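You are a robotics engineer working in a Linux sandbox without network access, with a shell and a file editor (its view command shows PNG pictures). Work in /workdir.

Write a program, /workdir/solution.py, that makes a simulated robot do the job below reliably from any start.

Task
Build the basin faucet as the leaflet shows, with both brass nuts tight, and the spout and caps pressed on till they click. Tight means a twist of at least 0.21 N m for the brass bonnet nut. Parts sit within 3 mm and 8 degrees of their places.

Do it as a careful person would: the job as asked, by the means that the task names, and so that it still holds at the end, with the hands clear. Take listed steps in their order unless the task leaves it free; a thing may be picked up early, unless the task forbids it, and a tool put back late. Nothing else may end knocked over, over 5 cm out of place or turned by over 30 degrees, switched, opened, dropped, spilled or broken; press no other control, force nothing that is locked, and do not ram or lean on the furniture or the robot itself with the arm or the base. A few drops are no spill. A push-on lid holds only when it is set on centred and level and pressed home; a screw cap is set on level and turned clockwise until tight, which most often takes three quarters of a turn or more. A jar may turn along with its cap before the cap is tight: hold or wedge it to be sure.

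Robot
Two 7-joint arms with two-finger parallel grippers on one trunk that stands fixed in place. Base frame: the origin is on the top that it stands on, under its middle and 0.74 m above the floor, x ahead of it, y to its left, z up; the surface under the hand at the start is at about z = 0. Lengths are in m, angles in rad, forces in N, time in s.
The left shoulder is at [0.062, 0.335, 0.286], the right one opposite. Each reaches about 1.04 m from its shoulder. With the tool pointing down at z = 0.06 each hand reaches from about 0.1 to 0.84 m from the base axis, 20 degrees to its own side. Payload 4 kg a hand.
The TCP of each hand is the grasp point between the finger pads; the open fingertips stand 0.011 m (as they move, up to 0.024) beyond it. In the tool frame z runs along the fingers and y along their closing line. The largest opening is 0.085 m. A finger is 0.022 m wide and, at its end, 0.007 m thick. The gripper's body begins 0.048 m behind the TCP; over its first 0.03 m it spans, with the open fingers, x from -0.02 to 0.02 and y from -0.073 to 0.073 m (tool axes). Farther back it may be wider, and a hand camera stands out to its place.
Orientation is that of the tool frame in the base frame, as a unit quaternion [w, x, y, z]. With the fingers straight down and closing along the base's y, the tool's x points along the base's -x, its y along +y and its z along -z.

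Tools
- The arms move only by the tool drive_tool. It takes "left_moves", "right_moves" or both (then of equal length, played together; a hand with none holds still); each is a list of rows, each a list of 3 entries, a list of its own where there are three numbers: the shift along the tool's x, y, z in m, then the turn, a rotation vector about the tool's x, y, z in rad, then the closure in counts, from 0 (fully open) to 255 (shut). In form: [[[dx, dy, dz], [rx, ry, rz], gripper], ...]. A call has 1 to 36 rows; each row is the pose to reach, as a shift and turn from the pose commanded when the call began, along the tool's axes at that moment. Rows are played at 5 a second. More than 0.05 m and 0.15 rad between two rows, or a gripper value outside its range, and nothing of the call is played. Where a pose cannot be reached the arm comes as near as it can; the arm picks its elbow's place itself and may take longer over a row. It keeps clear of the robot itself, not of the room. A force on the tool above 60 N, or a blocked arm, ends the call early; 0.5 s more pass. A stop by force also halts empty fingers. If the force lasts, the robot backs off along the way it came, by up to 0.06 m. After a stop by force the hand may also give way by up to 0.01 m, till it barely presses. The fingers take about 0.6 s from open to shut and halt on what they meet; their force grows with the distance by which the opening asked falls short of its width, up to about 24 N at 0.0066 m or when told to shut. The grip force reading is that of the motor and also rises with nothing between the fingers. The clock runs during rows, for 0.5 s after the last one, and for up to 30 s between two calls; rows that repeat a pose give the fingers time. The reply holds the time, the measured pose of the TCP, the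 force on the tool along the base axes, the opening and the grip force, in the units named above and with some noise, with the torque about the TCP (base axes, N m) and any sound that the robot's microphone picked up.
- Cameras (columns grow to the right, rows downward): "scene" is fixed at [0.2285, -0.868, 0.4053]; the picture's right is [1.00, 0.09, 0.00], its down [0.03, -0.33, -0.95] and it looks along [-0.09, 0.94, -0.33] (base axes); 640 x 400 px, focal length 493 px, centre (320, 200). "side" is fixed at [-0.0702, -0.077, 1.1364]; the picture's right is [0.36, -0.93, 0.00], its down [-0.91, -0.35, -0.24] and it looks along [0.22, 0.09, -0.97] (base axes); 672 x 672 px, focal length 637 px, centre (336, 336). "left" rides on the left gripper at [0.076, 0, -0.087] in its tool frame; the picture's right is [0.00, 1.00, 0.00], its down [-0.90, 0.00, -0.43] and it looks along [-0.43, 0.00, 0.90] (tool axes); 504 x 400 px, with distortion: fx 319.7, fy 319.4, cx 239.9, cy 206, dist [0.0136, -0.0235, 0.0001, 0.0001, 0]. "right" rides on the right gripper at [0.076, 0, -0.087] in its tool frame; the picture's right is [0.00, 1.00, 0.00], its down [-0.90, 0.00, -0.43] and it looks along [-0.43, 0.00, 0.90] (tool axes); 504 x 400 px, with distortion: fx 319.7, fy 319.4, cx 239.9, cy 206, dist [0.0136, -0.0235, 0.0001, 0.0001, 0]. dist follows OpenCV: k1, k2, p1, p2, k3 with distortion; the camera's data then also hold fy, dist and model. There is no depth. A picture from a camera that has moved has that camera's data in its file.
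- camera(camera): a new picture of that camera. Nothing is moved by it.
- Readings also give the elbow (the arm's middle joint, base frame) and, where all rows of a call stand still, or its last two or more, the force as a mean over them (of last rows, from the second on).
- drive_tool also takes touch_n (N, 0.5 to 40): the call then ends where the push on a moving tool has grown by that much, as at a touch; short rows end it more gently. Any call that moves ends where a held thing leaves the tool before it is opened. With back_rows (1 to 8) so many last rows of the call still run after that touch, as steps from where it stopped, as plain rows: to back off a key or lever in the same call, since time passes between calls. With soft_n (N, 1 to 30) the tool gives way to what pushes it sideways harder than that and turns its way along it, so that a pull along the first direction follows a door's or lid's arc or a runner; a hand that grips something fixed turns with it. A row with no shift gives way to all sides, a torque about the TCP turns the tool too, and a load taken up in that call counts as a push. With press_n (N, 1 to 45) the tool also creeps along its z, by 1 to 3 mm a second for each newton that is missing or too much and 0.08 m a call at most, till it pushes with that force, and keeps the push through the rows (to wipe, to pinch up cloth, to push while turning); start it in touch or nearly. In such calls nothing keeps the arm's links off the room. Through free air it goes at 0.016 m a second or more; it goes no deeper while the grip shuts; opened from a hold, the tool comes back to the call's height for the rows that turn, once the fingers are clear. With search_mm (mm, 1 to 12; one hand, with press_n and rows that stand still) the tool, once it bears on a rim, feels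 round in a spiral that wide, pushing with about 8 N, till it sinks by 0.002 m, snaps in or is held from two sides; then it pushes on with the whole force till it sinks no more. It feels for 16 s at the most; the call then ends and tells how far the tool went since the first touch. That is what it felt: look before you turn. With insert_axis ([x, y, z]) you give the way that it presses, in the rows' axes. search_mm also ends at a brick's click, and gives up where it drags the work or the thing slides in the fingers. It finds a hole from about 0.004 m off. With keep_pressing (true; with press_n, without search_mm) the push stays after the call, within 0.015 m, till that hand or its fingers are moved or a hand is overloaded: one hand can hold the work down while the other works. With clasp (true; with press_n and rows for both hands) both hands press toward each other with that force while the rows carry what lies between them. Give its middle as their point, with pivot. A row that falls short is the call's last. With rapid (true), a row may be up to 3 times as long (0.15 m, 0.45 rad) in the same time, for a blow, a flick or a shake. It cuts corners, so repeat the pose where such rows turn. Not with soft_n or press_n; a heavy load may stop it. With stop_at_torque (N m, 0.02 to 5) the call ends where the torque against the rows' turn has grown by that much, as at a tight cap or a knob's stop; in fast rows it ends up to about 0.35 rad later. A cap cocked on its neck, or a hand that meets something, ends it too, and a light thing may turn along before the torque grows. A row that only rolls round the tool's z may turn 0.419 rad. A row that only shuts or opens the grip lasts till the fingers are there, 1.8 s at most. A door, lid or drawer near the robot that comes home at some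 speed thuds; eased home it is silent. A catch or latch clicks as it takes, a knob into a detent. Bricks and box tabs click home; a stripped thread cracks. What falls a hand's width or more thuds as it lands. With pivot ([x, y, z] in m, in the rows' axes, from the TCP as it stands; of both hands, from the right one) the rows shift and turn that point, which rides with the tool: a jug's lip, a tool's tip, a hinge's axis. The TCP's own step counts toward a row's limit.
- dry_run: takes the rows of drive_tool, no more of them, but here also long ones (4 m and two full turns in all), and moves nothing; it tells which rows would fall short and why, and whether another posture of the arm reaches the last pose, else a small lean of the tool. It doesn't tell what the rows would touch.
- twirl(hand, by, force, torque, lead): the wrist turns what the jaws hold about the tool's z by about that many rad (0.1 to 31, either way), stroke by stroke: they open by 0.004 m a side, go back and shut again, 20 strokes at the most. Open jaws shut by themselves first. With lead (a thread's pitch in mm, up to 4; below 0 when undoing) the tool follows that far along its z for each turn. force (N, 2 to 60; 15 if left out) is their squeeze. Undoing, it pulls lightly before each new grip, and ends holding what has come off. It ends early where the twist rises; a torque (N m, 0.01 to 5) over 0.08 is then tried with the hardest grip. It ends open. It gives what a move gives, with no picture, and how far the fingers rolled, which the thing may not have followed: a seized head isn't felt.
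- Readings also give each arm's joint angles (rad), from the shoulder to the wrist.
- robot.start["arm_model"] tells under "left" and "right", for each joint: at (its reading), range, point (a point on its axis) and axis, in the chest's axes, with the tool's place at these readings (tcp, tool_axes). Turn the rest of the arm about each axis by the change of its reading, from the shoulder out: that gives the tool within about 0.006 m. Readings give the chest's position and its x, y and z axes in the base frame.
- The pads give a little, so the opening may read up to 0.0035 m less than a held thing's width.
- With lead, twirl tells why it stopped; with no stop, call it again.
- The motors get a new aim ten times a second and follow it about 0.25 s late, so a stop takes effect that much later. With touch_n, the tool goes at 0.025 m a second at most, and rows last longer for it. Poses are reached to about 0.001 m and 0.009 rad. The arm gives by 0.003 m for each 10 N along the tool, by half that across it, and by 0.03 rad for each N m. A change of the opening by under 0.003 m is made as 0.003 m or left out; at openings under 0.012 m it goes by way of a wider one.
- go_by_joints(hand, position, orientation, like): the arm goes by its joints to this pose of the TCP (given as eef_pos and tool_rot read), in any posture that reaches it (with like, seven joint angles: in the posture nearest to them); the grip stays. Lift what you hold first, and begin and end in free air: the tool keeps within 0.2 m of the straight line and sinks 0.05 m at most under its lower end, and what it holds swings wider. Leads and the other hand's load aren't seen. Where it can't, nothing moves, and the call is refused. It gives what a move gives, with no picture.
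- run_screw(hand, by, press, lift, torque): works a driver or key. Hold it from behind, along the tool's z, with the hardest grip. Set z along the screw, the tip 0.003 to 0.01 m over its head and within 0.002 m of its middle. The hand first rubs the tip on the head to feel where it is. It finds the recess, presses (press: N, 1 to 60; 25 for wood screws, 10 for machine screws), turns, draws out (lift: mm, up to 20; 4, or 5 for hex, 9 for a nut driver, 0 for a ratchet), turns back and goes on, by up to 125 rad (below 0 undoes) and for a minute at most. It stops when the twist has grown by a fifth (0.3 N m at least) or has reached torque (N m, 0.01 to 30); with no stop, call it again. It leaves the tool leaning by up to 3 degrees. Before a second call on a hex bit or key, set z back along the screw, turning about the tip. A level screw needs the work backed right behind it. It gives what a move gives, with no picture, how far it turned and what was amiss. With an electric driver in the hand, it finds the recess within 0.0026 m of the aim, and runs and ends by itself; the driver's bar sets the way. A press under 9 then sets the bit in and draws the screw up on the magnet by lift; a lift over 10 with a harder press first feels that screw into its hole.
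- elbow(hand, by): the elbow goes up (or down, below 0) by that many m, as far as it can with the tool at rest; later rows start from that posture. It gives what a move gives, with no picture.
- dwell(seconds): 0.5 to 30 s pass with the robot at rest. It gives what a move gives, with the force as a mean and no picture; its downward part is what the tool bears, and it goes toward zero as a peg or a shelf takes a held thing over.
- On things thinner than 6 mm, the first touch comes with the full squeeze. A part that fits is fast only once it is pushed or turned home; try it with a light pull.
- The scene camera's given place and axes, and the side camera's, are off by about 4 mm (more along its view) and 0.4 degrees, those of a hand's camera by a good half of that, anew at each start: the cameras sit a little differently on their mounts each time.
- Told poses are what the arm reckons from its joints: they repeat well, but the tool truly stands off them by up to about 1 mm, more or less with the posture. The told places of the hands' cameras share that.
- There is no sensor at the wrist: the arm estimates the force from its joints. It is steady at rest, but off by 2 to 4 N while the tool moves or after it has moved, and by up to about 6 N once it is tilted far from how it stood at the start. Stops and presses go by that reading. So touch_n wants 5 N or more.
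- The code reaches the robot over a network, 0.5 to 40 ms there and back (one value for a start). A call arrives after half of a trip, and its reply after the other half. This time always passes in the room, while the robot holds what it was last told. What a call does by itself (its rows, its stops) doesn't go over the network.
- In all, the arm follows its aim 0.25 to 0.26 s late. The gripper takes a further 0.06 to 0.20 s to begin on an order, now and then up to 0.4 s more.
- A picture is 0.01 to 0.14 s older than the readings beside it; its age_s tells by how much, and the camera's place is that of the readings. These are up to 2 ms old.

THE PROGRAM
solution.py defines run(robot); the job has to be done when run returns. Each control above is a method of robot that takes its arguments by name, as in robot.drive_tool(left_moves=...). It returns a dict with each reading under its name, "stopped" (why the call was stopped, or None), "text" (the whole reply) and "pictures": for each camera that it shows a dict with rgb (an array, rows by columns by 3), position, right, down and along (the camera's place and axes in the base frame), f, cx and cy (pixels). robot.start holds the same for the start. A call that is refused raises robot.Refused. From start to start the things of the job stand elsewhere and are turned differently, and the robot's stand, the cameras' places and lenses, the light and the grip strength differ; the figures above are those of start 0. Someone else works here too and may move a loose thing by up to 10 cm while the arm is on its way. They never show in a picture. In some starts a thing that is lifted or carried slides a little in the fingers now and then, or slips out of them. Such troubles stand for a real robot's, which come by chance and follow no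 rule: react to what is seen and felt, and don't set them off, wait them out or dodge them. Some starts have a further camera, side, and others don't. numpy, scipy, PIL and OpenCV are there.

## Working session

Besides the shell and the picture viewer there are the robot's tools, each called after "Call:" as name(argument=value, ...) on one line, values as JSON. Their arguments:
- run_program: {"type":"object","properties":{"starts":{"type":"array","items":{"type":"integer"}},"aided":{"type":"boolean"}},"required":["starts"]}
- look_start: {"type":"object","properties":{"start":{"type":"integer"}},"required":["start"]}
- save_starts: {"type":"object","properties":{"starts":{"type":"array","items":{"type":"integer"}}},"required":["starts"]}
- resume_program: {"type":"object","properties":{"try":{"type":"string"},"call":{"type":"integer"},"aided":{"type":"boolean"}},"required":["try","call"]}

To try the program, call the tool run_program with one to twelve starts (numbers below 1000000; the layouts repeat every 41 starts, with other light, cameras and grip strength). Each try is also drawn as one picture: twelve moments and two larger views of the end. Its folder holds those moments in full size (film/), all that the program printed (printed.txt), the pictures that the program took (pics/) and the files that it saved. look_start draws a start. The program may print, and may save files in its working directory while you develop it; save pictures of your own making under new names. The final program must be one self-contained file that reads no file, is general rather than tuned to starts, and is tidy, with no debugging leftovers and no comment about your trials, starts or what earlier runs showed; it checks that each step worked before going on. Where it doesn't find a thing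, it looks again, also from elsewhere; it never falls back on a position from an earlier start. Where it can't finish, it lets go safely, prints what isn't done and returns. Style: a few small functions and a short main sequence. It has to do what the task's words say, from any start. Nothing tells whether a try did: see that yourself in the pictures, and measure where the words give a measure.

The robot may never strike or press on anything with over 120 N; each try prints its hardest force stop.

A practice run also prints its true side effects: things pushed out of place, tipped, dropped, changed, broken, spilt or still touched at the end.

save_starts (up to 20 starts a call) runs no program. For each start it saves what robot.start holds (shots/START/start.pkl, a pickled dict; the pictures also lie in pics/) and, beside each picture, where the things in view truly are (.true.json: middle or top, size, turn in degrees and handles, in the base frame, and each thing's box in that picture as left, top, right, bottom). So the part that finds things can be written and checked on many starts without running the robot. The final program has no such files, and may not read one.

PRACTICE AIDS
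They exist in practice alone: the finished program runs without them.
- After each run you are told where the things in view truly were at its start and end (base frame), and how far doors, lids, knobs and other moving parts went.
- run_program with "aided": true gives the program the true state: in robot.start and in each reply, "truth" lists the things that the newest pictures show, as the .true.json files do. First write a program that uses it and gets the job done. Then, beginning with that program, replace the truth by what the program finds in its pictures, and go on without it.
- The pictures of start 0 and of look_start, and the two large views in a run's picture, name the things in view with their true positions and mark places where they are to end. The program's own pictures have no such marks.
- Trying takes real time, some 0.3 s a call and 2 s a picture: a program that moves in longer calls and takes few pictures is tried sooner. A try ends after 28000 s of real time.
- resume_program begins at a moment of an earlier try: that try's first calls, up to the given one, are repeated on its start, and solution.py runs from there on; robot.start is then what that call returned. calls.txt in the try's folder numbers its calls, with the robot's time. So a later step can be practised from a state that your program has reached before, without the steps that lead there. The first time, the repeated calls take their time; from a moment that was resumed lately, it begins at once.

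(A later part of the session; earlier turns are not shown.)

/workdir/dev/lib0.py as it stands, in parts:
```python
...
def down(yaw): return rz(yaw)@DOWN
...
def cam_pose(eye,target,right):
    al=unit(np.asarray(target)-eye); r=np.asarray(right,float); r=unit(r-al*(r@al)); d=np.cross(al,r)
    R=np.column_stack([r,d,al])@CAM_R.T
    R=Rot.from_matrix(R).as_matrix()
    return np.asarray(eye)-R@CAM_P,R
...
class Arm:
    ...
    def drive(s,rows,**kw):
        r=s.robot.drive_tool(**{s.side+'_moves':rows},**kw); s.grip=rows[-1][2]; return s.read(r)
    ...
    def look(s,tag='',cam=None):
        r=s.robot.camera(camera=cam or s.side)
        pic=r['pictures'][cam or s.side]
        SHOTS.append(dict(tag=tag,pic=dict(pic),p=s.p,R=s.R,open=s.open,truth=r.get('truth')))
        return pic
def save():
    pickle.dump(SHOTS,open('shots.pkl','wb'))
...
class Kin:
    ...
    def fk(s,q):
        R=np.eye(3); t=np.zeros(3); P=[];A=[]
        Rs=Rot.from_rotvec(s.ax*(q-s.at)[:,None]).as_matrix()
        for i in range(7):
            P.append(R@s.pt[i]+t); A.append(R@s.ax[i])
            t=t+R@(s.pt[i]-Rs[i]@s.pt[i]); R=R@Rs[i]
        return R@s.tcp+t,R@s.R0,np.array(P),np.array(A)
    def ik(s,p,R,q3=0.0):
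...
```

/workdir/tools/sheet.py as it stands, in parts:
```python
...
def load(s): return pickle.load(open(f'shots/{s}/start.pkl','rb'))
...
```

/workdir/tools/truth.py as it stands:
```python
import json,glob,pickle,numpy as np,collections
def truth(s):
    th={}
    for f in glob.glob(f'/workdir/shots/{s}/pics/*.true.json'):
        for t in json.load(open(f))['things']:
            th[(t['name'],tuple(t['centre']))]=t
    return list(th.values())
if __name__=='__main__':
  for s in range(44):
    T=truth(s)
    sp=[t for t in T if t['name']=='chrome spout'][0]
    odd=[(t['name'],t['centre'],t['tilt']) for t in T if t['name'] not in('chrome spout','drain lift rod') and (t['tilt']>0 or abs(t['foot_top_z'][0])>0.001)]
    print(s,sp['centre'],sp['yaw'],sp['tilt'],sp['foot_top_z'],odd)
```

View /workdir/out/a.png

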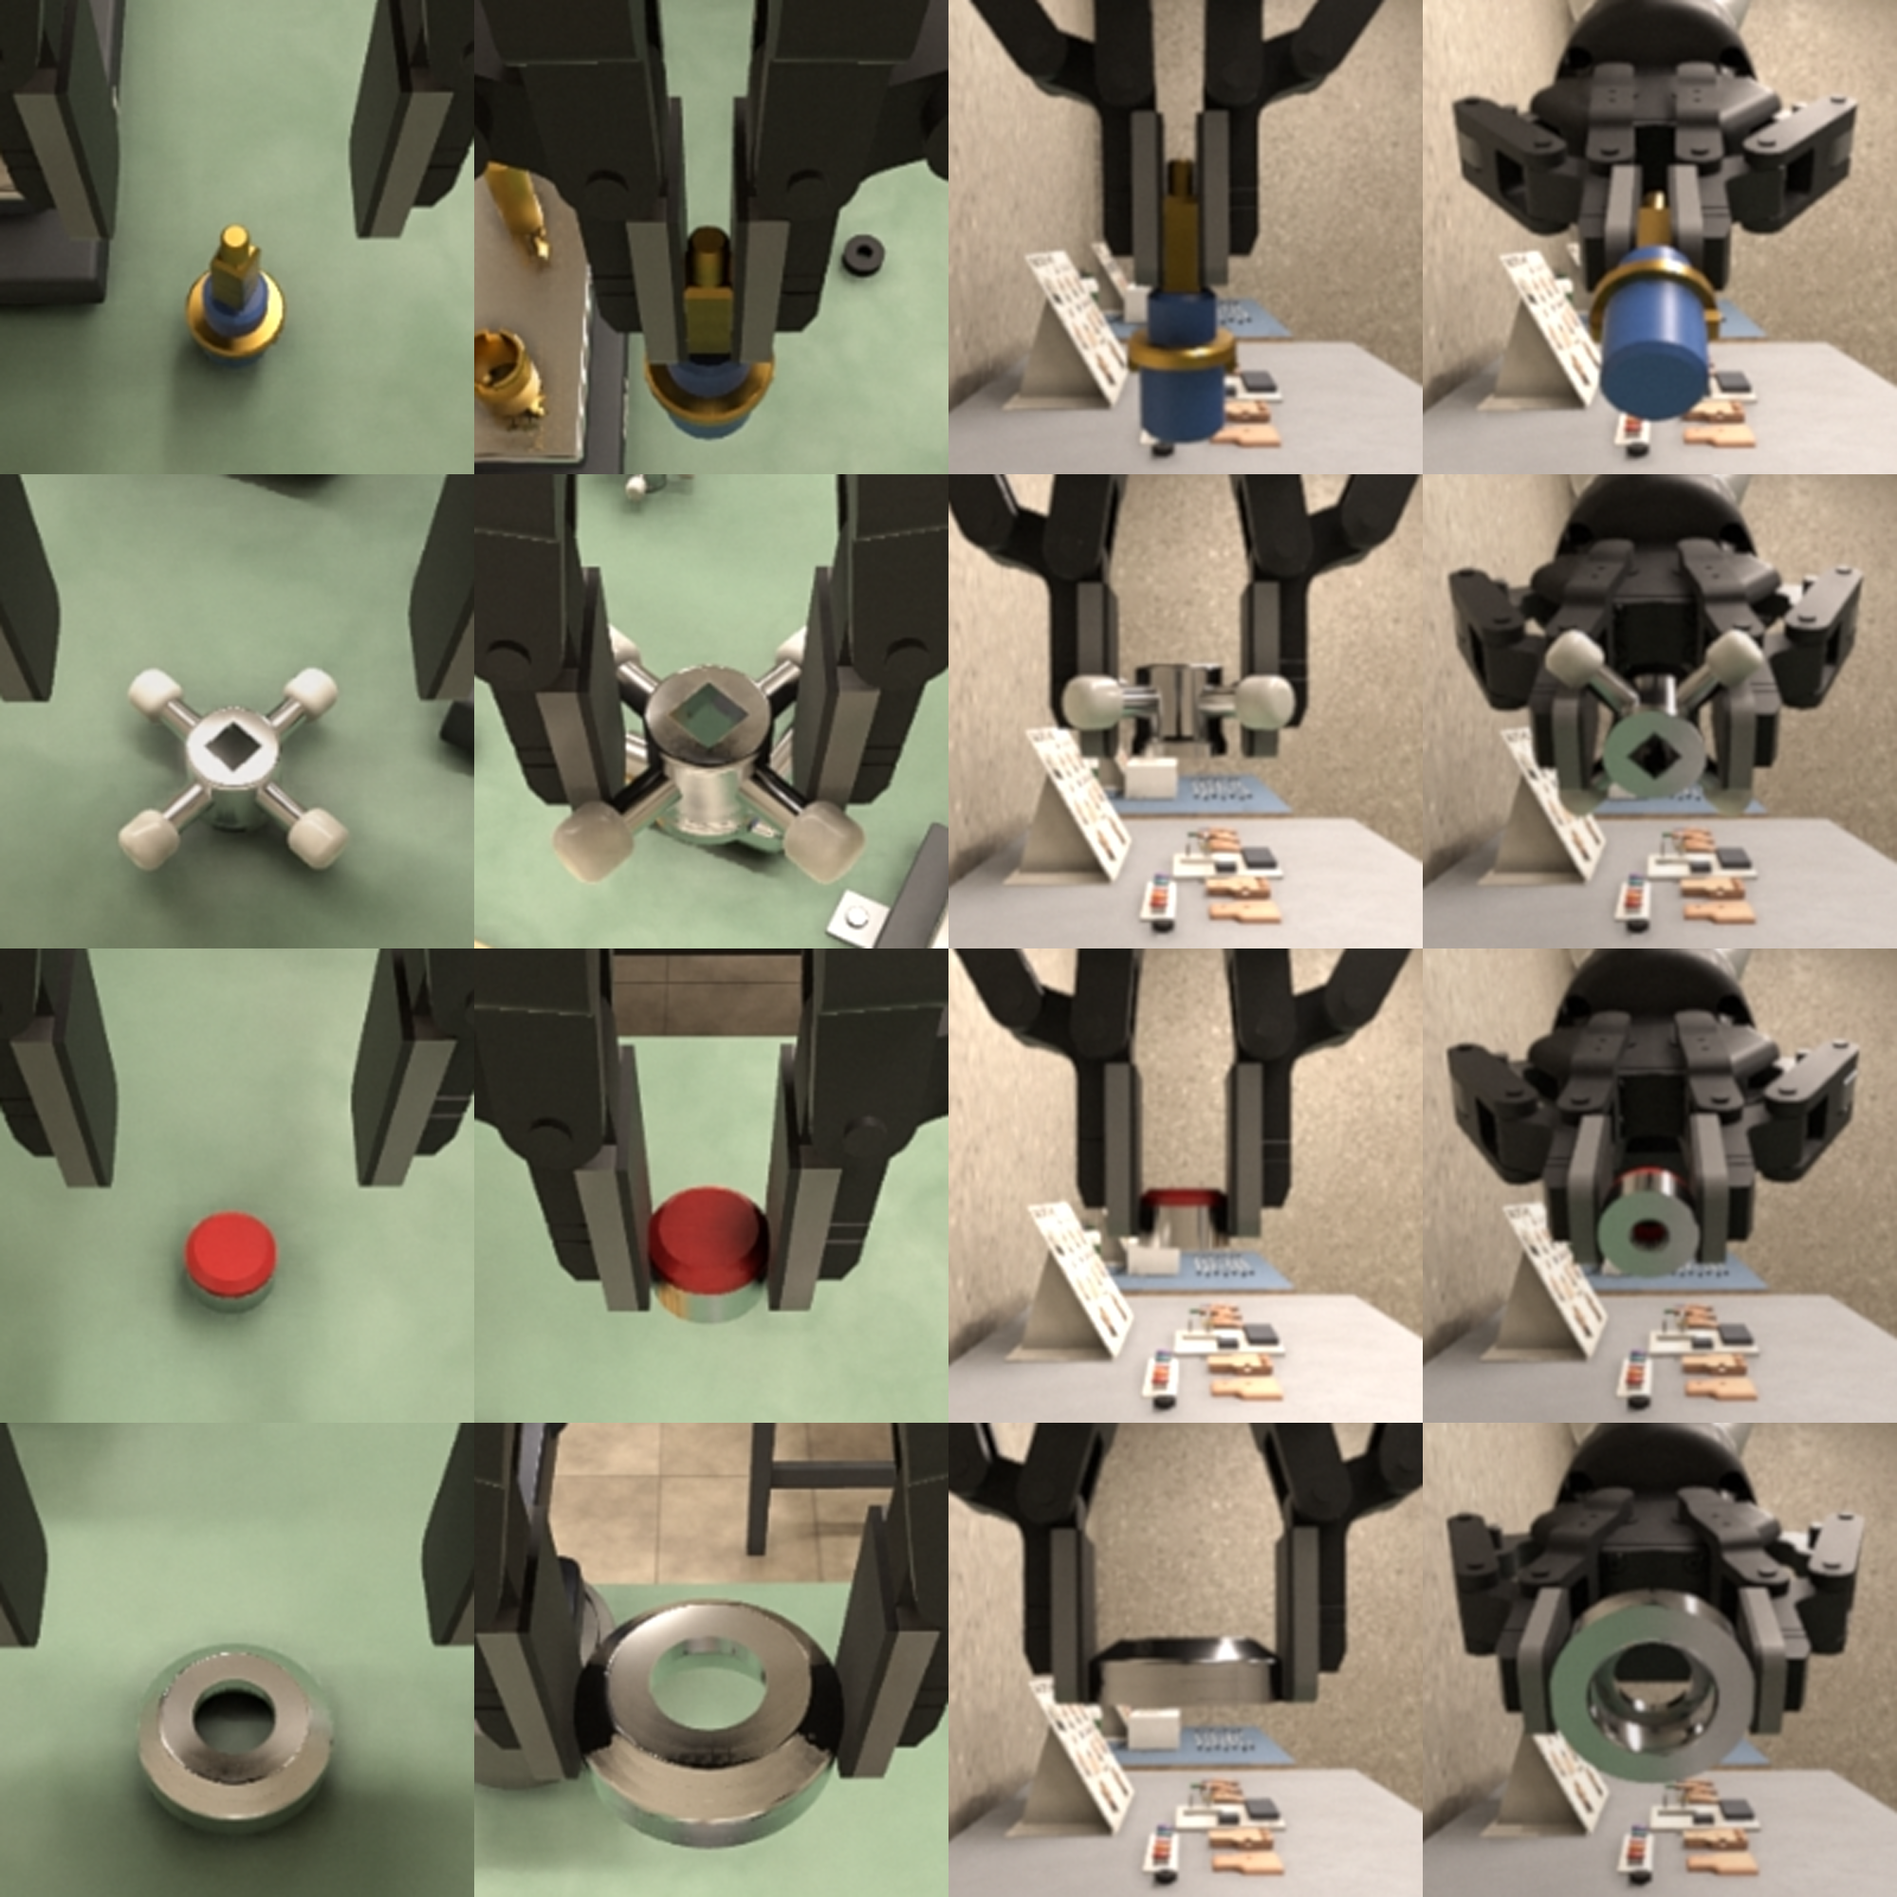

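View /workdir/out/b.png

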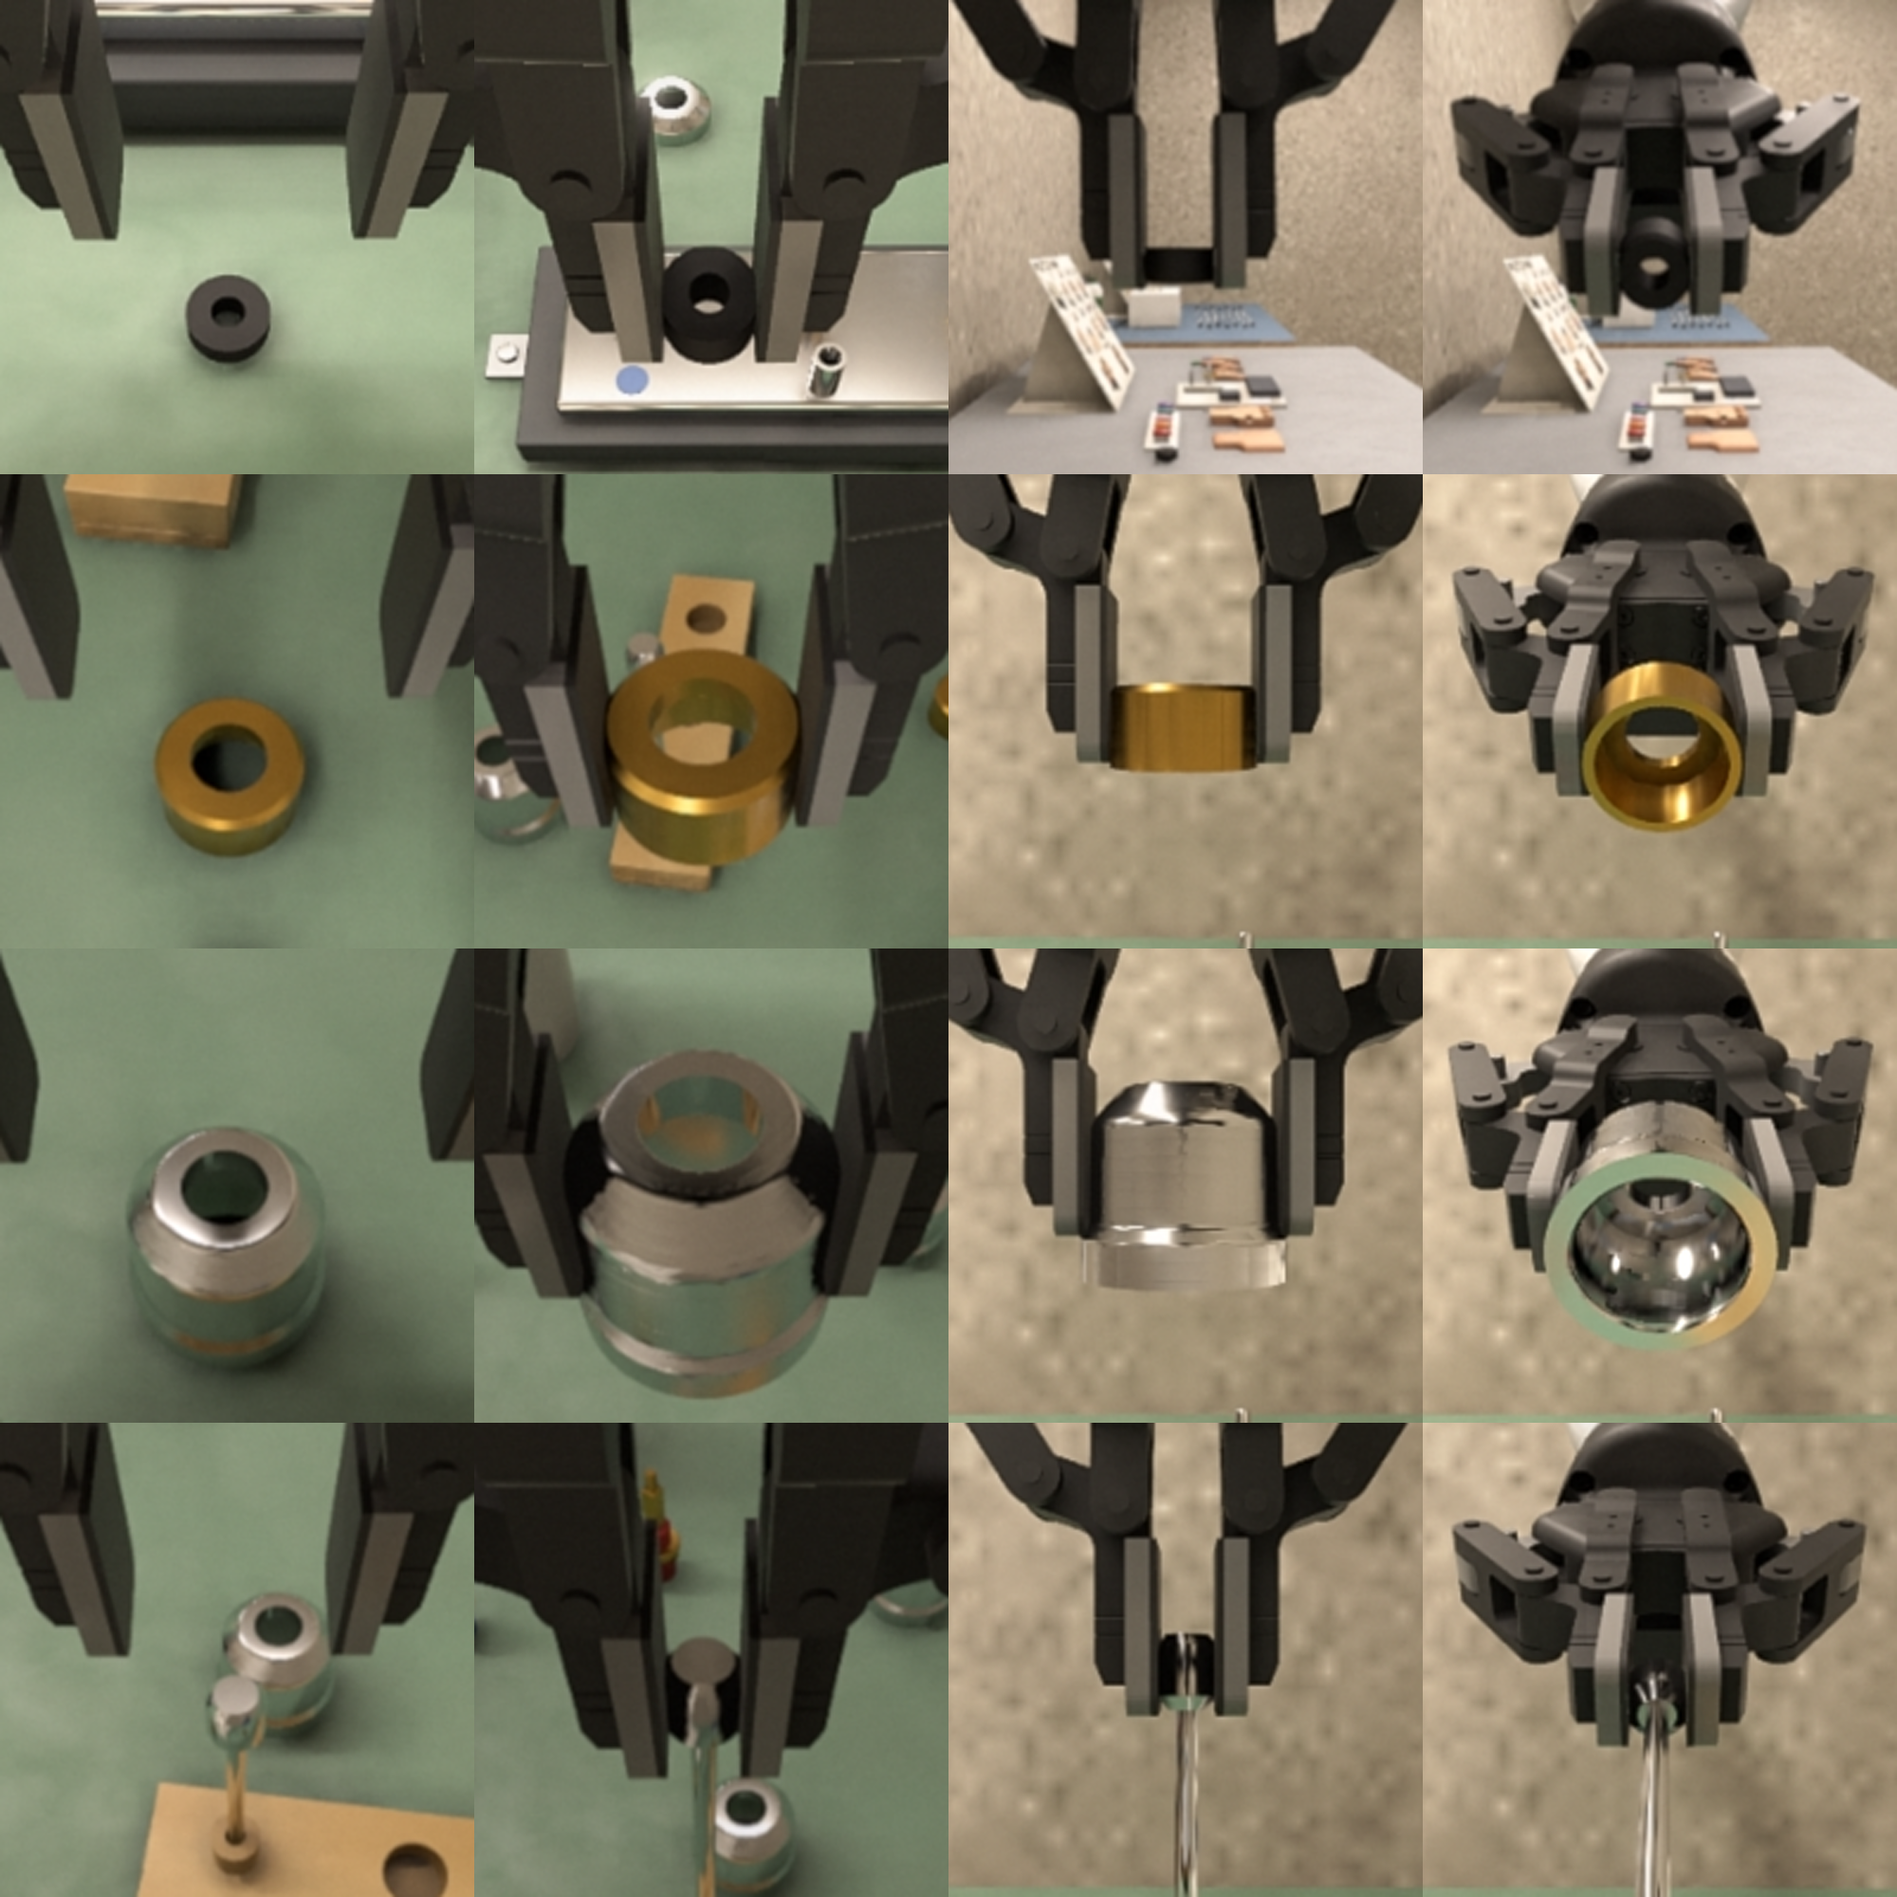

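```bash
cd /workdir; cat >> dev/lib0.py <<'E'

def follow(a,p,R,step=0.045,astep=0.14):
    k=Kin(a.robot.start,a.side); q=k.ik(np.asarray(p,float),R)
    if q is None: print('no ik',a.side,p); return a.r
    path=[k.fk(a.q+(q-a.q)*t)[:2] for t in np.linspace(0,1,200)]
    d=np.array([max(np.linalg.norm(u[0]-v[0])/step,Rot.from_matrix(u[1].T@v[1]).magnitude()/astep) for u,v in zip(path,path[1:])]).cumsum()
    n=int(np.ceil(d[-1]*1.08)); idx=np.searchsorted(d,np.linspace(0,d[-1],n+1)[1:]-1e-9)+1
    way=[path[i] for i in idx[:-1]]+[(np.asarray(p,float),R)]
    t0=a.r['clock']
    while way:
        rows=[]
        while way and len(rows)<36:
            w=Rot.from_matrix(a.R.T@way[0][1]).as_rotvec()
            if np.linalg.norm(w)>2.8: break
            rows.append([(a.R.T@(way.pop(0)[0]-a.p)).tolist(),w.tolist(),a.grip])
        r=a.drive(rows)
    print(a.side,'rows',n,'dt %.1f'%(r['clock']-t0),'err %.1f'%(1e3*np.linalg.norm(a.p-p)),np.round(q,2),np.round(a.q,2),r['stopped'] or '')
    return r
E
cat > dev/e3.py <<'E'
def run(robot):
    t0=time.time()
    A={1:Arm(robot,'left'),-1:Arm(robot,'right')}
    for s in (1,-1):
        follow(A[s],[0.33,s*0.33,0.42],down(s*2.0))
    for s in (1,-1):
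        a=A[s]
        for eye,tg in [((0.32,0.30,0.52),(0.17,0.45,0)),((0.48,0.30,0.52),(0.52,0.42,0)),((0.55,0.10,0.52),(0.72,0.08,0)),((0.38,0.10,0.52),(0.25,0.10,0))]:
            m=np.array([1,s,1]); p,R=cam_pose(eye*m,tg*m,[0,-1,0])
            follow(a,p,R); a.look('survey')
        follow(a,[0.3,s*0.33,0.55],down(np.pi))
    print(t0,time.time()-t0)
    save()
E
cat dev/lib0.py dev/e3.py > solution.py
```

```text
(no output)
```

Call:
run_program(starts=[14,40,12], aided=true)

```text
start 14: the program ran to its end; ended at 31 s after 20 calls; force stops 0; side effects: none; picture: runs/009_start14/film.png
truly, at the start (base frame, m): rubber seat middle [0.606, -0.075, 0.004], turned -130.0 degrees; red valve cartridge middle [0.544, 0.273, 0.031], turned 23.0 degrees; chrome valve cover middle [0.759, 0.021, 0.021], turned -180.0 degrees; cross handle middle [0.137, 0.18, 0.01], turned -139.0 degrees; rubber seat middle [0.74, 0.151, 0.004], turned 62.0 degrees; blue valve cartridge middle [0.663, 0.105, 0.01], turned -39.0 degrees; chrome valve cover middle [0.995, 0.166, 0.021], turned 95.0 degrees; cross handle middle [0.03, -0.148, 0.01], turned 71.0 degrees; nylon bushing middle [0.399, -0.103, 0.005], turned 123.0 degrees; chrome spout collar middle [0.342, -0.055, 0.007], turned 86.0 degrees; drain lift rod middle [0.776, -0.122, 0.062], turned -161.0 degrees; brass bonnet nut middle [0.628, 0.282, 0.009], turned -161.0 degrees; red index cap middle [0.347, 0.247, 0.007], turned 21.0 degrees; brass bonnet nut middle [0.911, 0.127, 0.009], turned -56.0 degrees; blue index cap middle [0.463, -0.127, 0.007], turned -99.0 degrees; chrome spout middle [0.383, 0.27, 0.013], turned 155.0 degrees
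truly, at the end (base frame, m): rubber seat middle [0.606, -0.075, 0.004], turned -130.0 degrees; red valve cartridge middle [0.544, 0.273, 0.031], turned 23.0 degrees; chrome valve cover middle [0.759, 0.021, 0.021], turned -180.0 degrees; cross handle middle [0.137, 0.18, 0.01], turned -139.0 degrees; rubber seat middle [0.74, 0.151, 0.004], turned 62.0 degrees; blue valve cartridge middle [0.663, 0.105, 0.01], turned -39.0 degrees; chrome valve cover middle [0.995, 0.166, 0.021], turned 95.0 degrees; cross handle middle [0.03, -0.148, 0.01], turned 71.0 degrees; nylon bushing middle [0.399, -0.103, 0.005], turned 123.0 degrees; chrome spout collar middle [0.342, -0.055, 0.007], turned 86.0 degrees; drain lift rod middle [0.776, -0.122, 0.062], turned -161.0 degrees; brass bonnet nut middle [0.628, 0.282, 0.009], turned -161.0 degrees; red index cap middle [0.347, 0.247, 0.007], turned 21.0 degrees; brass bonnet nut middle [0.911, 0.127, 0.009], turned -56.0 degrees; blue index cap middle [0.463, -0.127, 0.007], turned -99.0 degrees; chrome spout middle [0.383, 0.27, 0.013], turned 155.0 degrees
left rows 17 dt 4.1 err 0.6 [-0.01 -0.1   0.    1.59 -0.    1.65  1.15] [-1.14 -0.16 -0.91  1.57 -0.13  1.67  1.37] 
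right rows 16 dt 7.8 err 0.6 [-0.01 -0.1   0.    1.59 -0.    1.65  1.15] [ 0.02 -0.11  0.02  1.6   0.    1.65  1.14] 
left rows 9 dt 6.2 err 0.3 [ 0.46 -0.36  0.    1.8   0.3   1.65 -0.34] [-1.28 -0.69 -0.56  1.78 -0.29  1.65  0.8 ] 
left rows 7 dt 1.9 err 0.6 [ 0.27 -0.14  0.    1.82  0.39  1.04 -0.35] [-1.5  -0.56 -0.98  1.78 -0.55  1.13  0.61] 
left rows 8 dt 2.2 err 3.3 [ 0.67  0.13  0.    1.68  0.61  0.77 -1.  ] [-1.51 -0.75 -1.27  1.66 -0.94  0.96  0.28] 
left rows 11 dt 2.7 err 2.2 [ 0.85 -0.02  0.    1.54  0.15  1.49 -0.85] [-1.17 -0.58 -1.1   1.52 -0.54  1.67 -0.02] 
left rows 8 dt 2.6 err 18.5 [-0.01 -0.08  0.    1.14 -0.    2.08  0.01] [-0.52 -0.13 -0.41  1.17 -0.1   2.05  0.08] 
right rows 9 dt 14.2 err 0.2 [ 0.46 -0.36  0.    1.8   0.3   1.65 -0.33] [-0.11 -0.38 -0.3   1.78  0.16  1.59 -0.06] 
right rows 5 dt 1.6 err 0.6 [ 0.27 -0.14  0.    1.81  0.39  1.04 -0.35] [-0.15 -0.14 -0.34  1.8   0.3   1.02 -0.27] 
right rows 7 dt 2.7 err 1.7 [ 0.67  0.13  0.    1.68  0.61  0.77 -1.  ] [ 0.18  0.16 -0.57  1.67  0.76  0.83 -1.1 ] 
right rows 6 dt 2.5 err 1.2 [ 0.85 -0.02  0.    1.54  0.15  1.49 -0.85] [ 0.2  -0.01 -0.64  1.53  0.15  1.48 -0.84] 
right rows 7 dt 2.3 err 10.0 [-0.01 -0.08  0.    1.14 -0.    2.08  0.01] [-0.04 -0.09 -0.07  1.16  0.    2.05 -0.02] 
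1798274792.16518 50.46942734718323

start 40: the program ran to its end; ended at 33 s after 21 calls; force stops 0; side effects: none; picture: runs/009_start40/film.png
truly, at the start (base frame, m): rubber seat middle [0.153, 0.054, 0.004], turned 4.0 degrees; red valve cartridge middle [0.257, 0.352, 0.031], turned -69.0 degrees; chrome valve cover middle [0.376, 0.024, 0.021], turned -10.0 degrees; cross handle middle [0.207, -0.451, 0.01], turned -5.0 degrees; rubber seat middle [0.217, 0.071, 0.004], turned -81.0 degrees; blue valve cartridge middle [0.315, 0.334, 0.031], turned 104.0 degrees; chrome valve cover middle [-0.002, 0.182, 0.021], turned 2.0 degrees; cross handle middle [-0.01, -0.451, 0.01], turned 177.0 degrees; nylon bushing middle [0.174, -0.005, 0.005], turned -75.0 degrees; chrome spout collar middle [0.387, -0.093, 0.007], turned -122.0 degrees; drain lift rod middle [0.383, 0.163, 0.062], turned -90.0 degrees; brass bonnet nut middle [0.09, -0.074, 0.009], turned 42.0 degrees; red index cap middle [0.378, -0.268, 0.007], turned 75.0 degrees; brass bonnet nut middle [0.253, 0.137, 0.009], turned 28.0 degrees; blue index cap middle [0.295, -0.433, 0.007], turned -12.0 degrees; chrome spout middle [0.203, -0.287, 0.013], turned -47.0 degrees
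truly, at the end (base frame, m): rubber seat middle [0.153, 0.054, 0.004], turned 4.0 degrees; red valve cartridge middle [0.257, 0.352, 0.031], turned -69.0 degrees; chrome valve cover middle [0.376, 0.024, 0.021], turned -10.0 degrees; cross handle middle [0.207, -0.451, 0.01], turned -5.0 degrees; rubber seat middle [0.217, 0.071, 0.004], turned -81.0 degrees; blue valve cartridge middle [0.315, 0.334, 0.031], turned 104.0 degrees; chrome valve cover middle [-0.002, 0.182, 0.021], turned 2.0 degrees; cross handle middle [-0.01, -0.451, 0.01], turned 177.0 degrees; nylon bushing middle [0.174, -0.005, 0.005], turned -75.0 degrees; chrome spout collar middle [0.387, -0.093, 0.007], turned -122.0 degrees; drain lift rod middle [0.383, 0.163, 0.062], turned -90.0 degrees; brass bonnet nut middle [0.09, -0.074, 0.009], turned 42.0 degrees; red index cap middle [0.378, -0.268, 0.007], turned 75.0 degrees; brass bonnet nut middle [0.253, 0.137, 0.009], turned 28.0 degrees; blue index cap middle [0.295, -0.433, 0.007], turned -12.0 degrees; chrome spout middle [0.203, -0.287, 0.013], turned -47.0 degrees
left rows 16 dt 3.8 err 1.0 [-0.   -0.1   0.    1.59 -0.    1.65  1.15] [ 0.19 -0.12  0.17  1.61  0.02  1.64  1.12] 
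right rows 34 dt 11.7 err 0.7 [-0.01 -0.1   0.    1.59  0.    1.65  1.15] [ 0.06 -0.1   0.06  1.6   0.    1.65  1.14] 
left rows 9 dt 10.3 err 1.3 [ 0.46 -0.36  0.    1.8   0.3   1.65 -0.34] [ 0.1  -0.36 -0.19  1.79  0.22  1.61 -0.16] 
left rows 5 dt 1.7 err 1.0 [ 0.27 -0.14  0.    1.81  0.39  1.04 -0.35] [ 0.06 -0.14 -0.18  1.8   0.34  1.03 -0.3 ] 
left rows 7 dt 2.0 err 1.3 [ 0.67  0.13  0.    1.68  0.62  0.77 -1.  ] [ 0.32  0.15 -0.4   1.67  0.71  0.81 -1.07] 
left rows 6 dt 1.8 err 2.2 [ 0.85 -0.02  0.    1.54  0.15  1.49 -0.85] [ 0.36 -0.02 -0.48  1.53  0.15  1.48 -0.84] 
left rows 7 dt 2.2 err 11.3 [-0.01 -0.08  0.    1.14 -0.    2.08  0.01] [ 0.   -0.08 -0.02  1.16 -0.    2.05 -0.02] 
right rows 9 dt 12.4 err 0.3 [ 0.46 -0.36  0.    1.8   0.3   1.65 -0.33] [-0.07 -0.38 -0.28  1.79  0.17  1.59 -0.08] 
right rows 5 dt 1.8 err 1.2 [ 0.27 -0.14  0.    1.81  0.39  1.04 -0.35] [-0.11 -0.14 -0.31  1.8   0.32  1.02 -0.28] 
right rows 7 dt 2.8 err 1.4 [ 0.67  0.13  0.    1.68  0.61  0.77 -1.  ] [ 0.21  0.16 -0.54  1.66  0.74  0.83 -1.09] 
right rows 6 dt 2.5 err 2.5 [ 0.85 -0.02  0.    1.54  0.15  1.49 -0.85] [ 0.24 -0.01 -0.6   1.54  0.15  1.47 -0.84] 
right rows 7 dt 2.1 err 13.0 [-0.01 -0.08  0.    1.14  0.    2.08  0.01] [-0.12 -0.08 -0.14  1.16 -0.    2.05 -0.02] 
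1798274792.1544707 54.53675198554993

start 12: the program ran to its end; ended at 31 s after 20 calls; force stops 0; side effects: none; picture: runs/009_start12/film.png
truly, at the start (base frame, m): rubber seat middle [0.358, 0.236, 0.004], turned -14.0 degrees; red valve cartridge middle [0.18, 0.019, 0.031], turned 20.0 degrees; chrome valve cover middle [0.424, 0.064, 0.021], turned 25.0 degrees; cross handle middle [0.213, -0.168, 0.01], turned -12.0 degrees; rubber seat middle [0.288, 0.324, 0.004], turned -169.0 degrees; blue valve cartridge middle [0.218, 0.309, 0.031], turned 176.0 degrees; chrome valve cover middle [0.544, 0.483, 0.021], turned 26.0 degrees; cross handle middle [0.554, -0.239, 0.01], turned 40.0 degrees; nylon bushing middle [0.294, -0.41, 0.005], turned 179.0 degrees; chrome spout collar middle [0.168, -0.349, 0.007], turned 55.0 degrees; drain lift rod middle [0.368, 0.348, 0.062], turned -103.0 degrees; brass bonnet nut middle [0.137, 0.195, 0.009], turned -98.0 degrees; red index cap middle [0.225, -0.302, 0.007], turned -85.0 degrees; brass bonnet nut middle [0.405, 0.194, 0.009], turned 2.0 degrees; blue index cap middle [0.187, 0.098, 0.007], turned -85.0 degrees; chrome spout middle [0.403, -0.288, 0.023], turned -116.0 degrees
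truly, at the end (base frame, m): rubber seat middle [0.358, 0.236, 0.004], turned -14.0 degrees; red valve cartridge middle [0.18, 0.019, 0.031], turned 20.0 degrees; chrome valve cover middle [0.424, 0.064, 0.021], turned 25.0 degrees; cross handle middle [0.213, -0.168, 0.01], turned -12.0 degrees; rubber seat middle [0.288, 0.324, 0.004], turned -169.0 degrees; blue valve cartridge middle [0.218, 0.309, 0.031], turned 176.0 degrees; chrome valve cover middle [0.544, 0.483, 0.021], turned 26.0 degrees; cross handle middle [0.554, -0.239, 0.01], turned 40.0 degrees; nylon bushing middle [0.294, -0.41, 0.005], turned 179.0 degrees; chrome spout collar middle [0.168, -0.349, 0.007], turned 55.0 degrees; drain lift rod middle [0.368, 0.348, 0.062], turned -103.0 degrees; brass bonnet nut middle [0.137, 0.195, 0.009], turned -98.0 degrees; red index cap middle [0.225, -0.302, 0.007], turned -85.0 degrees; brass bonnet nut middle [0.405, 0.194, 0.009], turned 2.0 degrees; blue index cap middle [0.187, 0.098, 0.007], turned -85.0 degrees; chrome spout middle [0.403, -0.288, 0.023], turned -116.0 degrees
left rows 16 dt 3.8 err 1.0 [-0.01 -0.1   0.    1.59  0.    1.65  1.15] [-0.17 -0.1  -0.14  1.6  -0.02  1.65  1.17] 
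right rows 16 dt 7.5 err 0.7 [-0.   -0.1   0.    1.59 -0.    1.65  1.15] [ 1.05 -0.2   0.83  1.61  0.15  1.67  0.92] 
left rows 9 dt 6.1 err 0.9 [ 0.46 -0.36  0.    1.8   0.3   1.65 -0.34] [-0.31 -0.4  -0.38  1.78  0.1   1.57  0.05] 
left rows 5 dt 1.5 err 0.7 [ 0.27 -0.14  0.    1.81  0.39  1.04 -0.35] [-0.35 -0.15 -0.51  1.79  0.26  1.01 -0.22] 
left rows 7 dt 2.1 err 1.7 [ 0.67  0.13  0.    1.68  0.61  0.77 -1.  ] [ 0.01  0.2  -0.79  1.66  0.83  0.87 -1.16] 
left rows 6 dt 1.8 err 1.3 [ 0.85 -0.02  0.    1.54  0.15  1.49 -0.85] [-0.   -0.01 -0.84  1.53  0.15  1.48 -0.83] 
left rows 7 dt 3.1 err 10.8 [-0.01 -0.08  0.    1.14 -0.    2.08  0.01] [-0.05 -0.08 -0.08  1.16  0.    2.05 -0.02] 
right rows 9 dt 13.2 err 1.0 [ 0.47 -0.36  0.    1.8   0.3   1.65 -0.34] [ 0.74 -0.37  0.14  1.81  0.36  1.68 -0.47] 
right rows 5 dt 1.6 err 1.4 [ 0.27 -0.14  0.    1.82  0.39  1.04 -0.35] [ 0.67 -0.16  0.34  1.82  0.47  1.07 -0.43] 
right rows 7 dt 2.7 err 2.0 [ 0.67  0.13  0.    1.68  0.61  0.77 -1.  ] [ 0.78  0.12  0.13  1.68  0.58  0.76 -0.96] 
right rows 6 dt 2.5 err 1.3 [ 0.85 -0.02  0.    1.54  0.15  1.49 -0.85] [ 0.85 -0.02 -0.    1.54  0.16  1.48 -0.86] 
right rows 7 dt 3.9 err 12.2 [-0.   -0.08  0.    1.14 -0.    2.08  0.  ] [ 0.07 -0.09  0.03  1.17  0.01  2.05 -0.04] 
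1798274792.1071 47.74764394760132
```

```bash
cd /workdir
python3 - <<'E'
import pickle,numpy as np,cv2
S=pickle.load(open('/workdir/runs/009_start40/shots.pkl','rb'))
ims=[s['pic']['rgb'][:,:,::-1] for s in S]
cv2.imwrite('out/a.png',np.vstack([np.hstack([ims[1],ims[2],ims[6],ims[5]]),np.hstack([ims[0],ims[3],ims[7],ims[4]])]))
E
```

```text
(no output)
```

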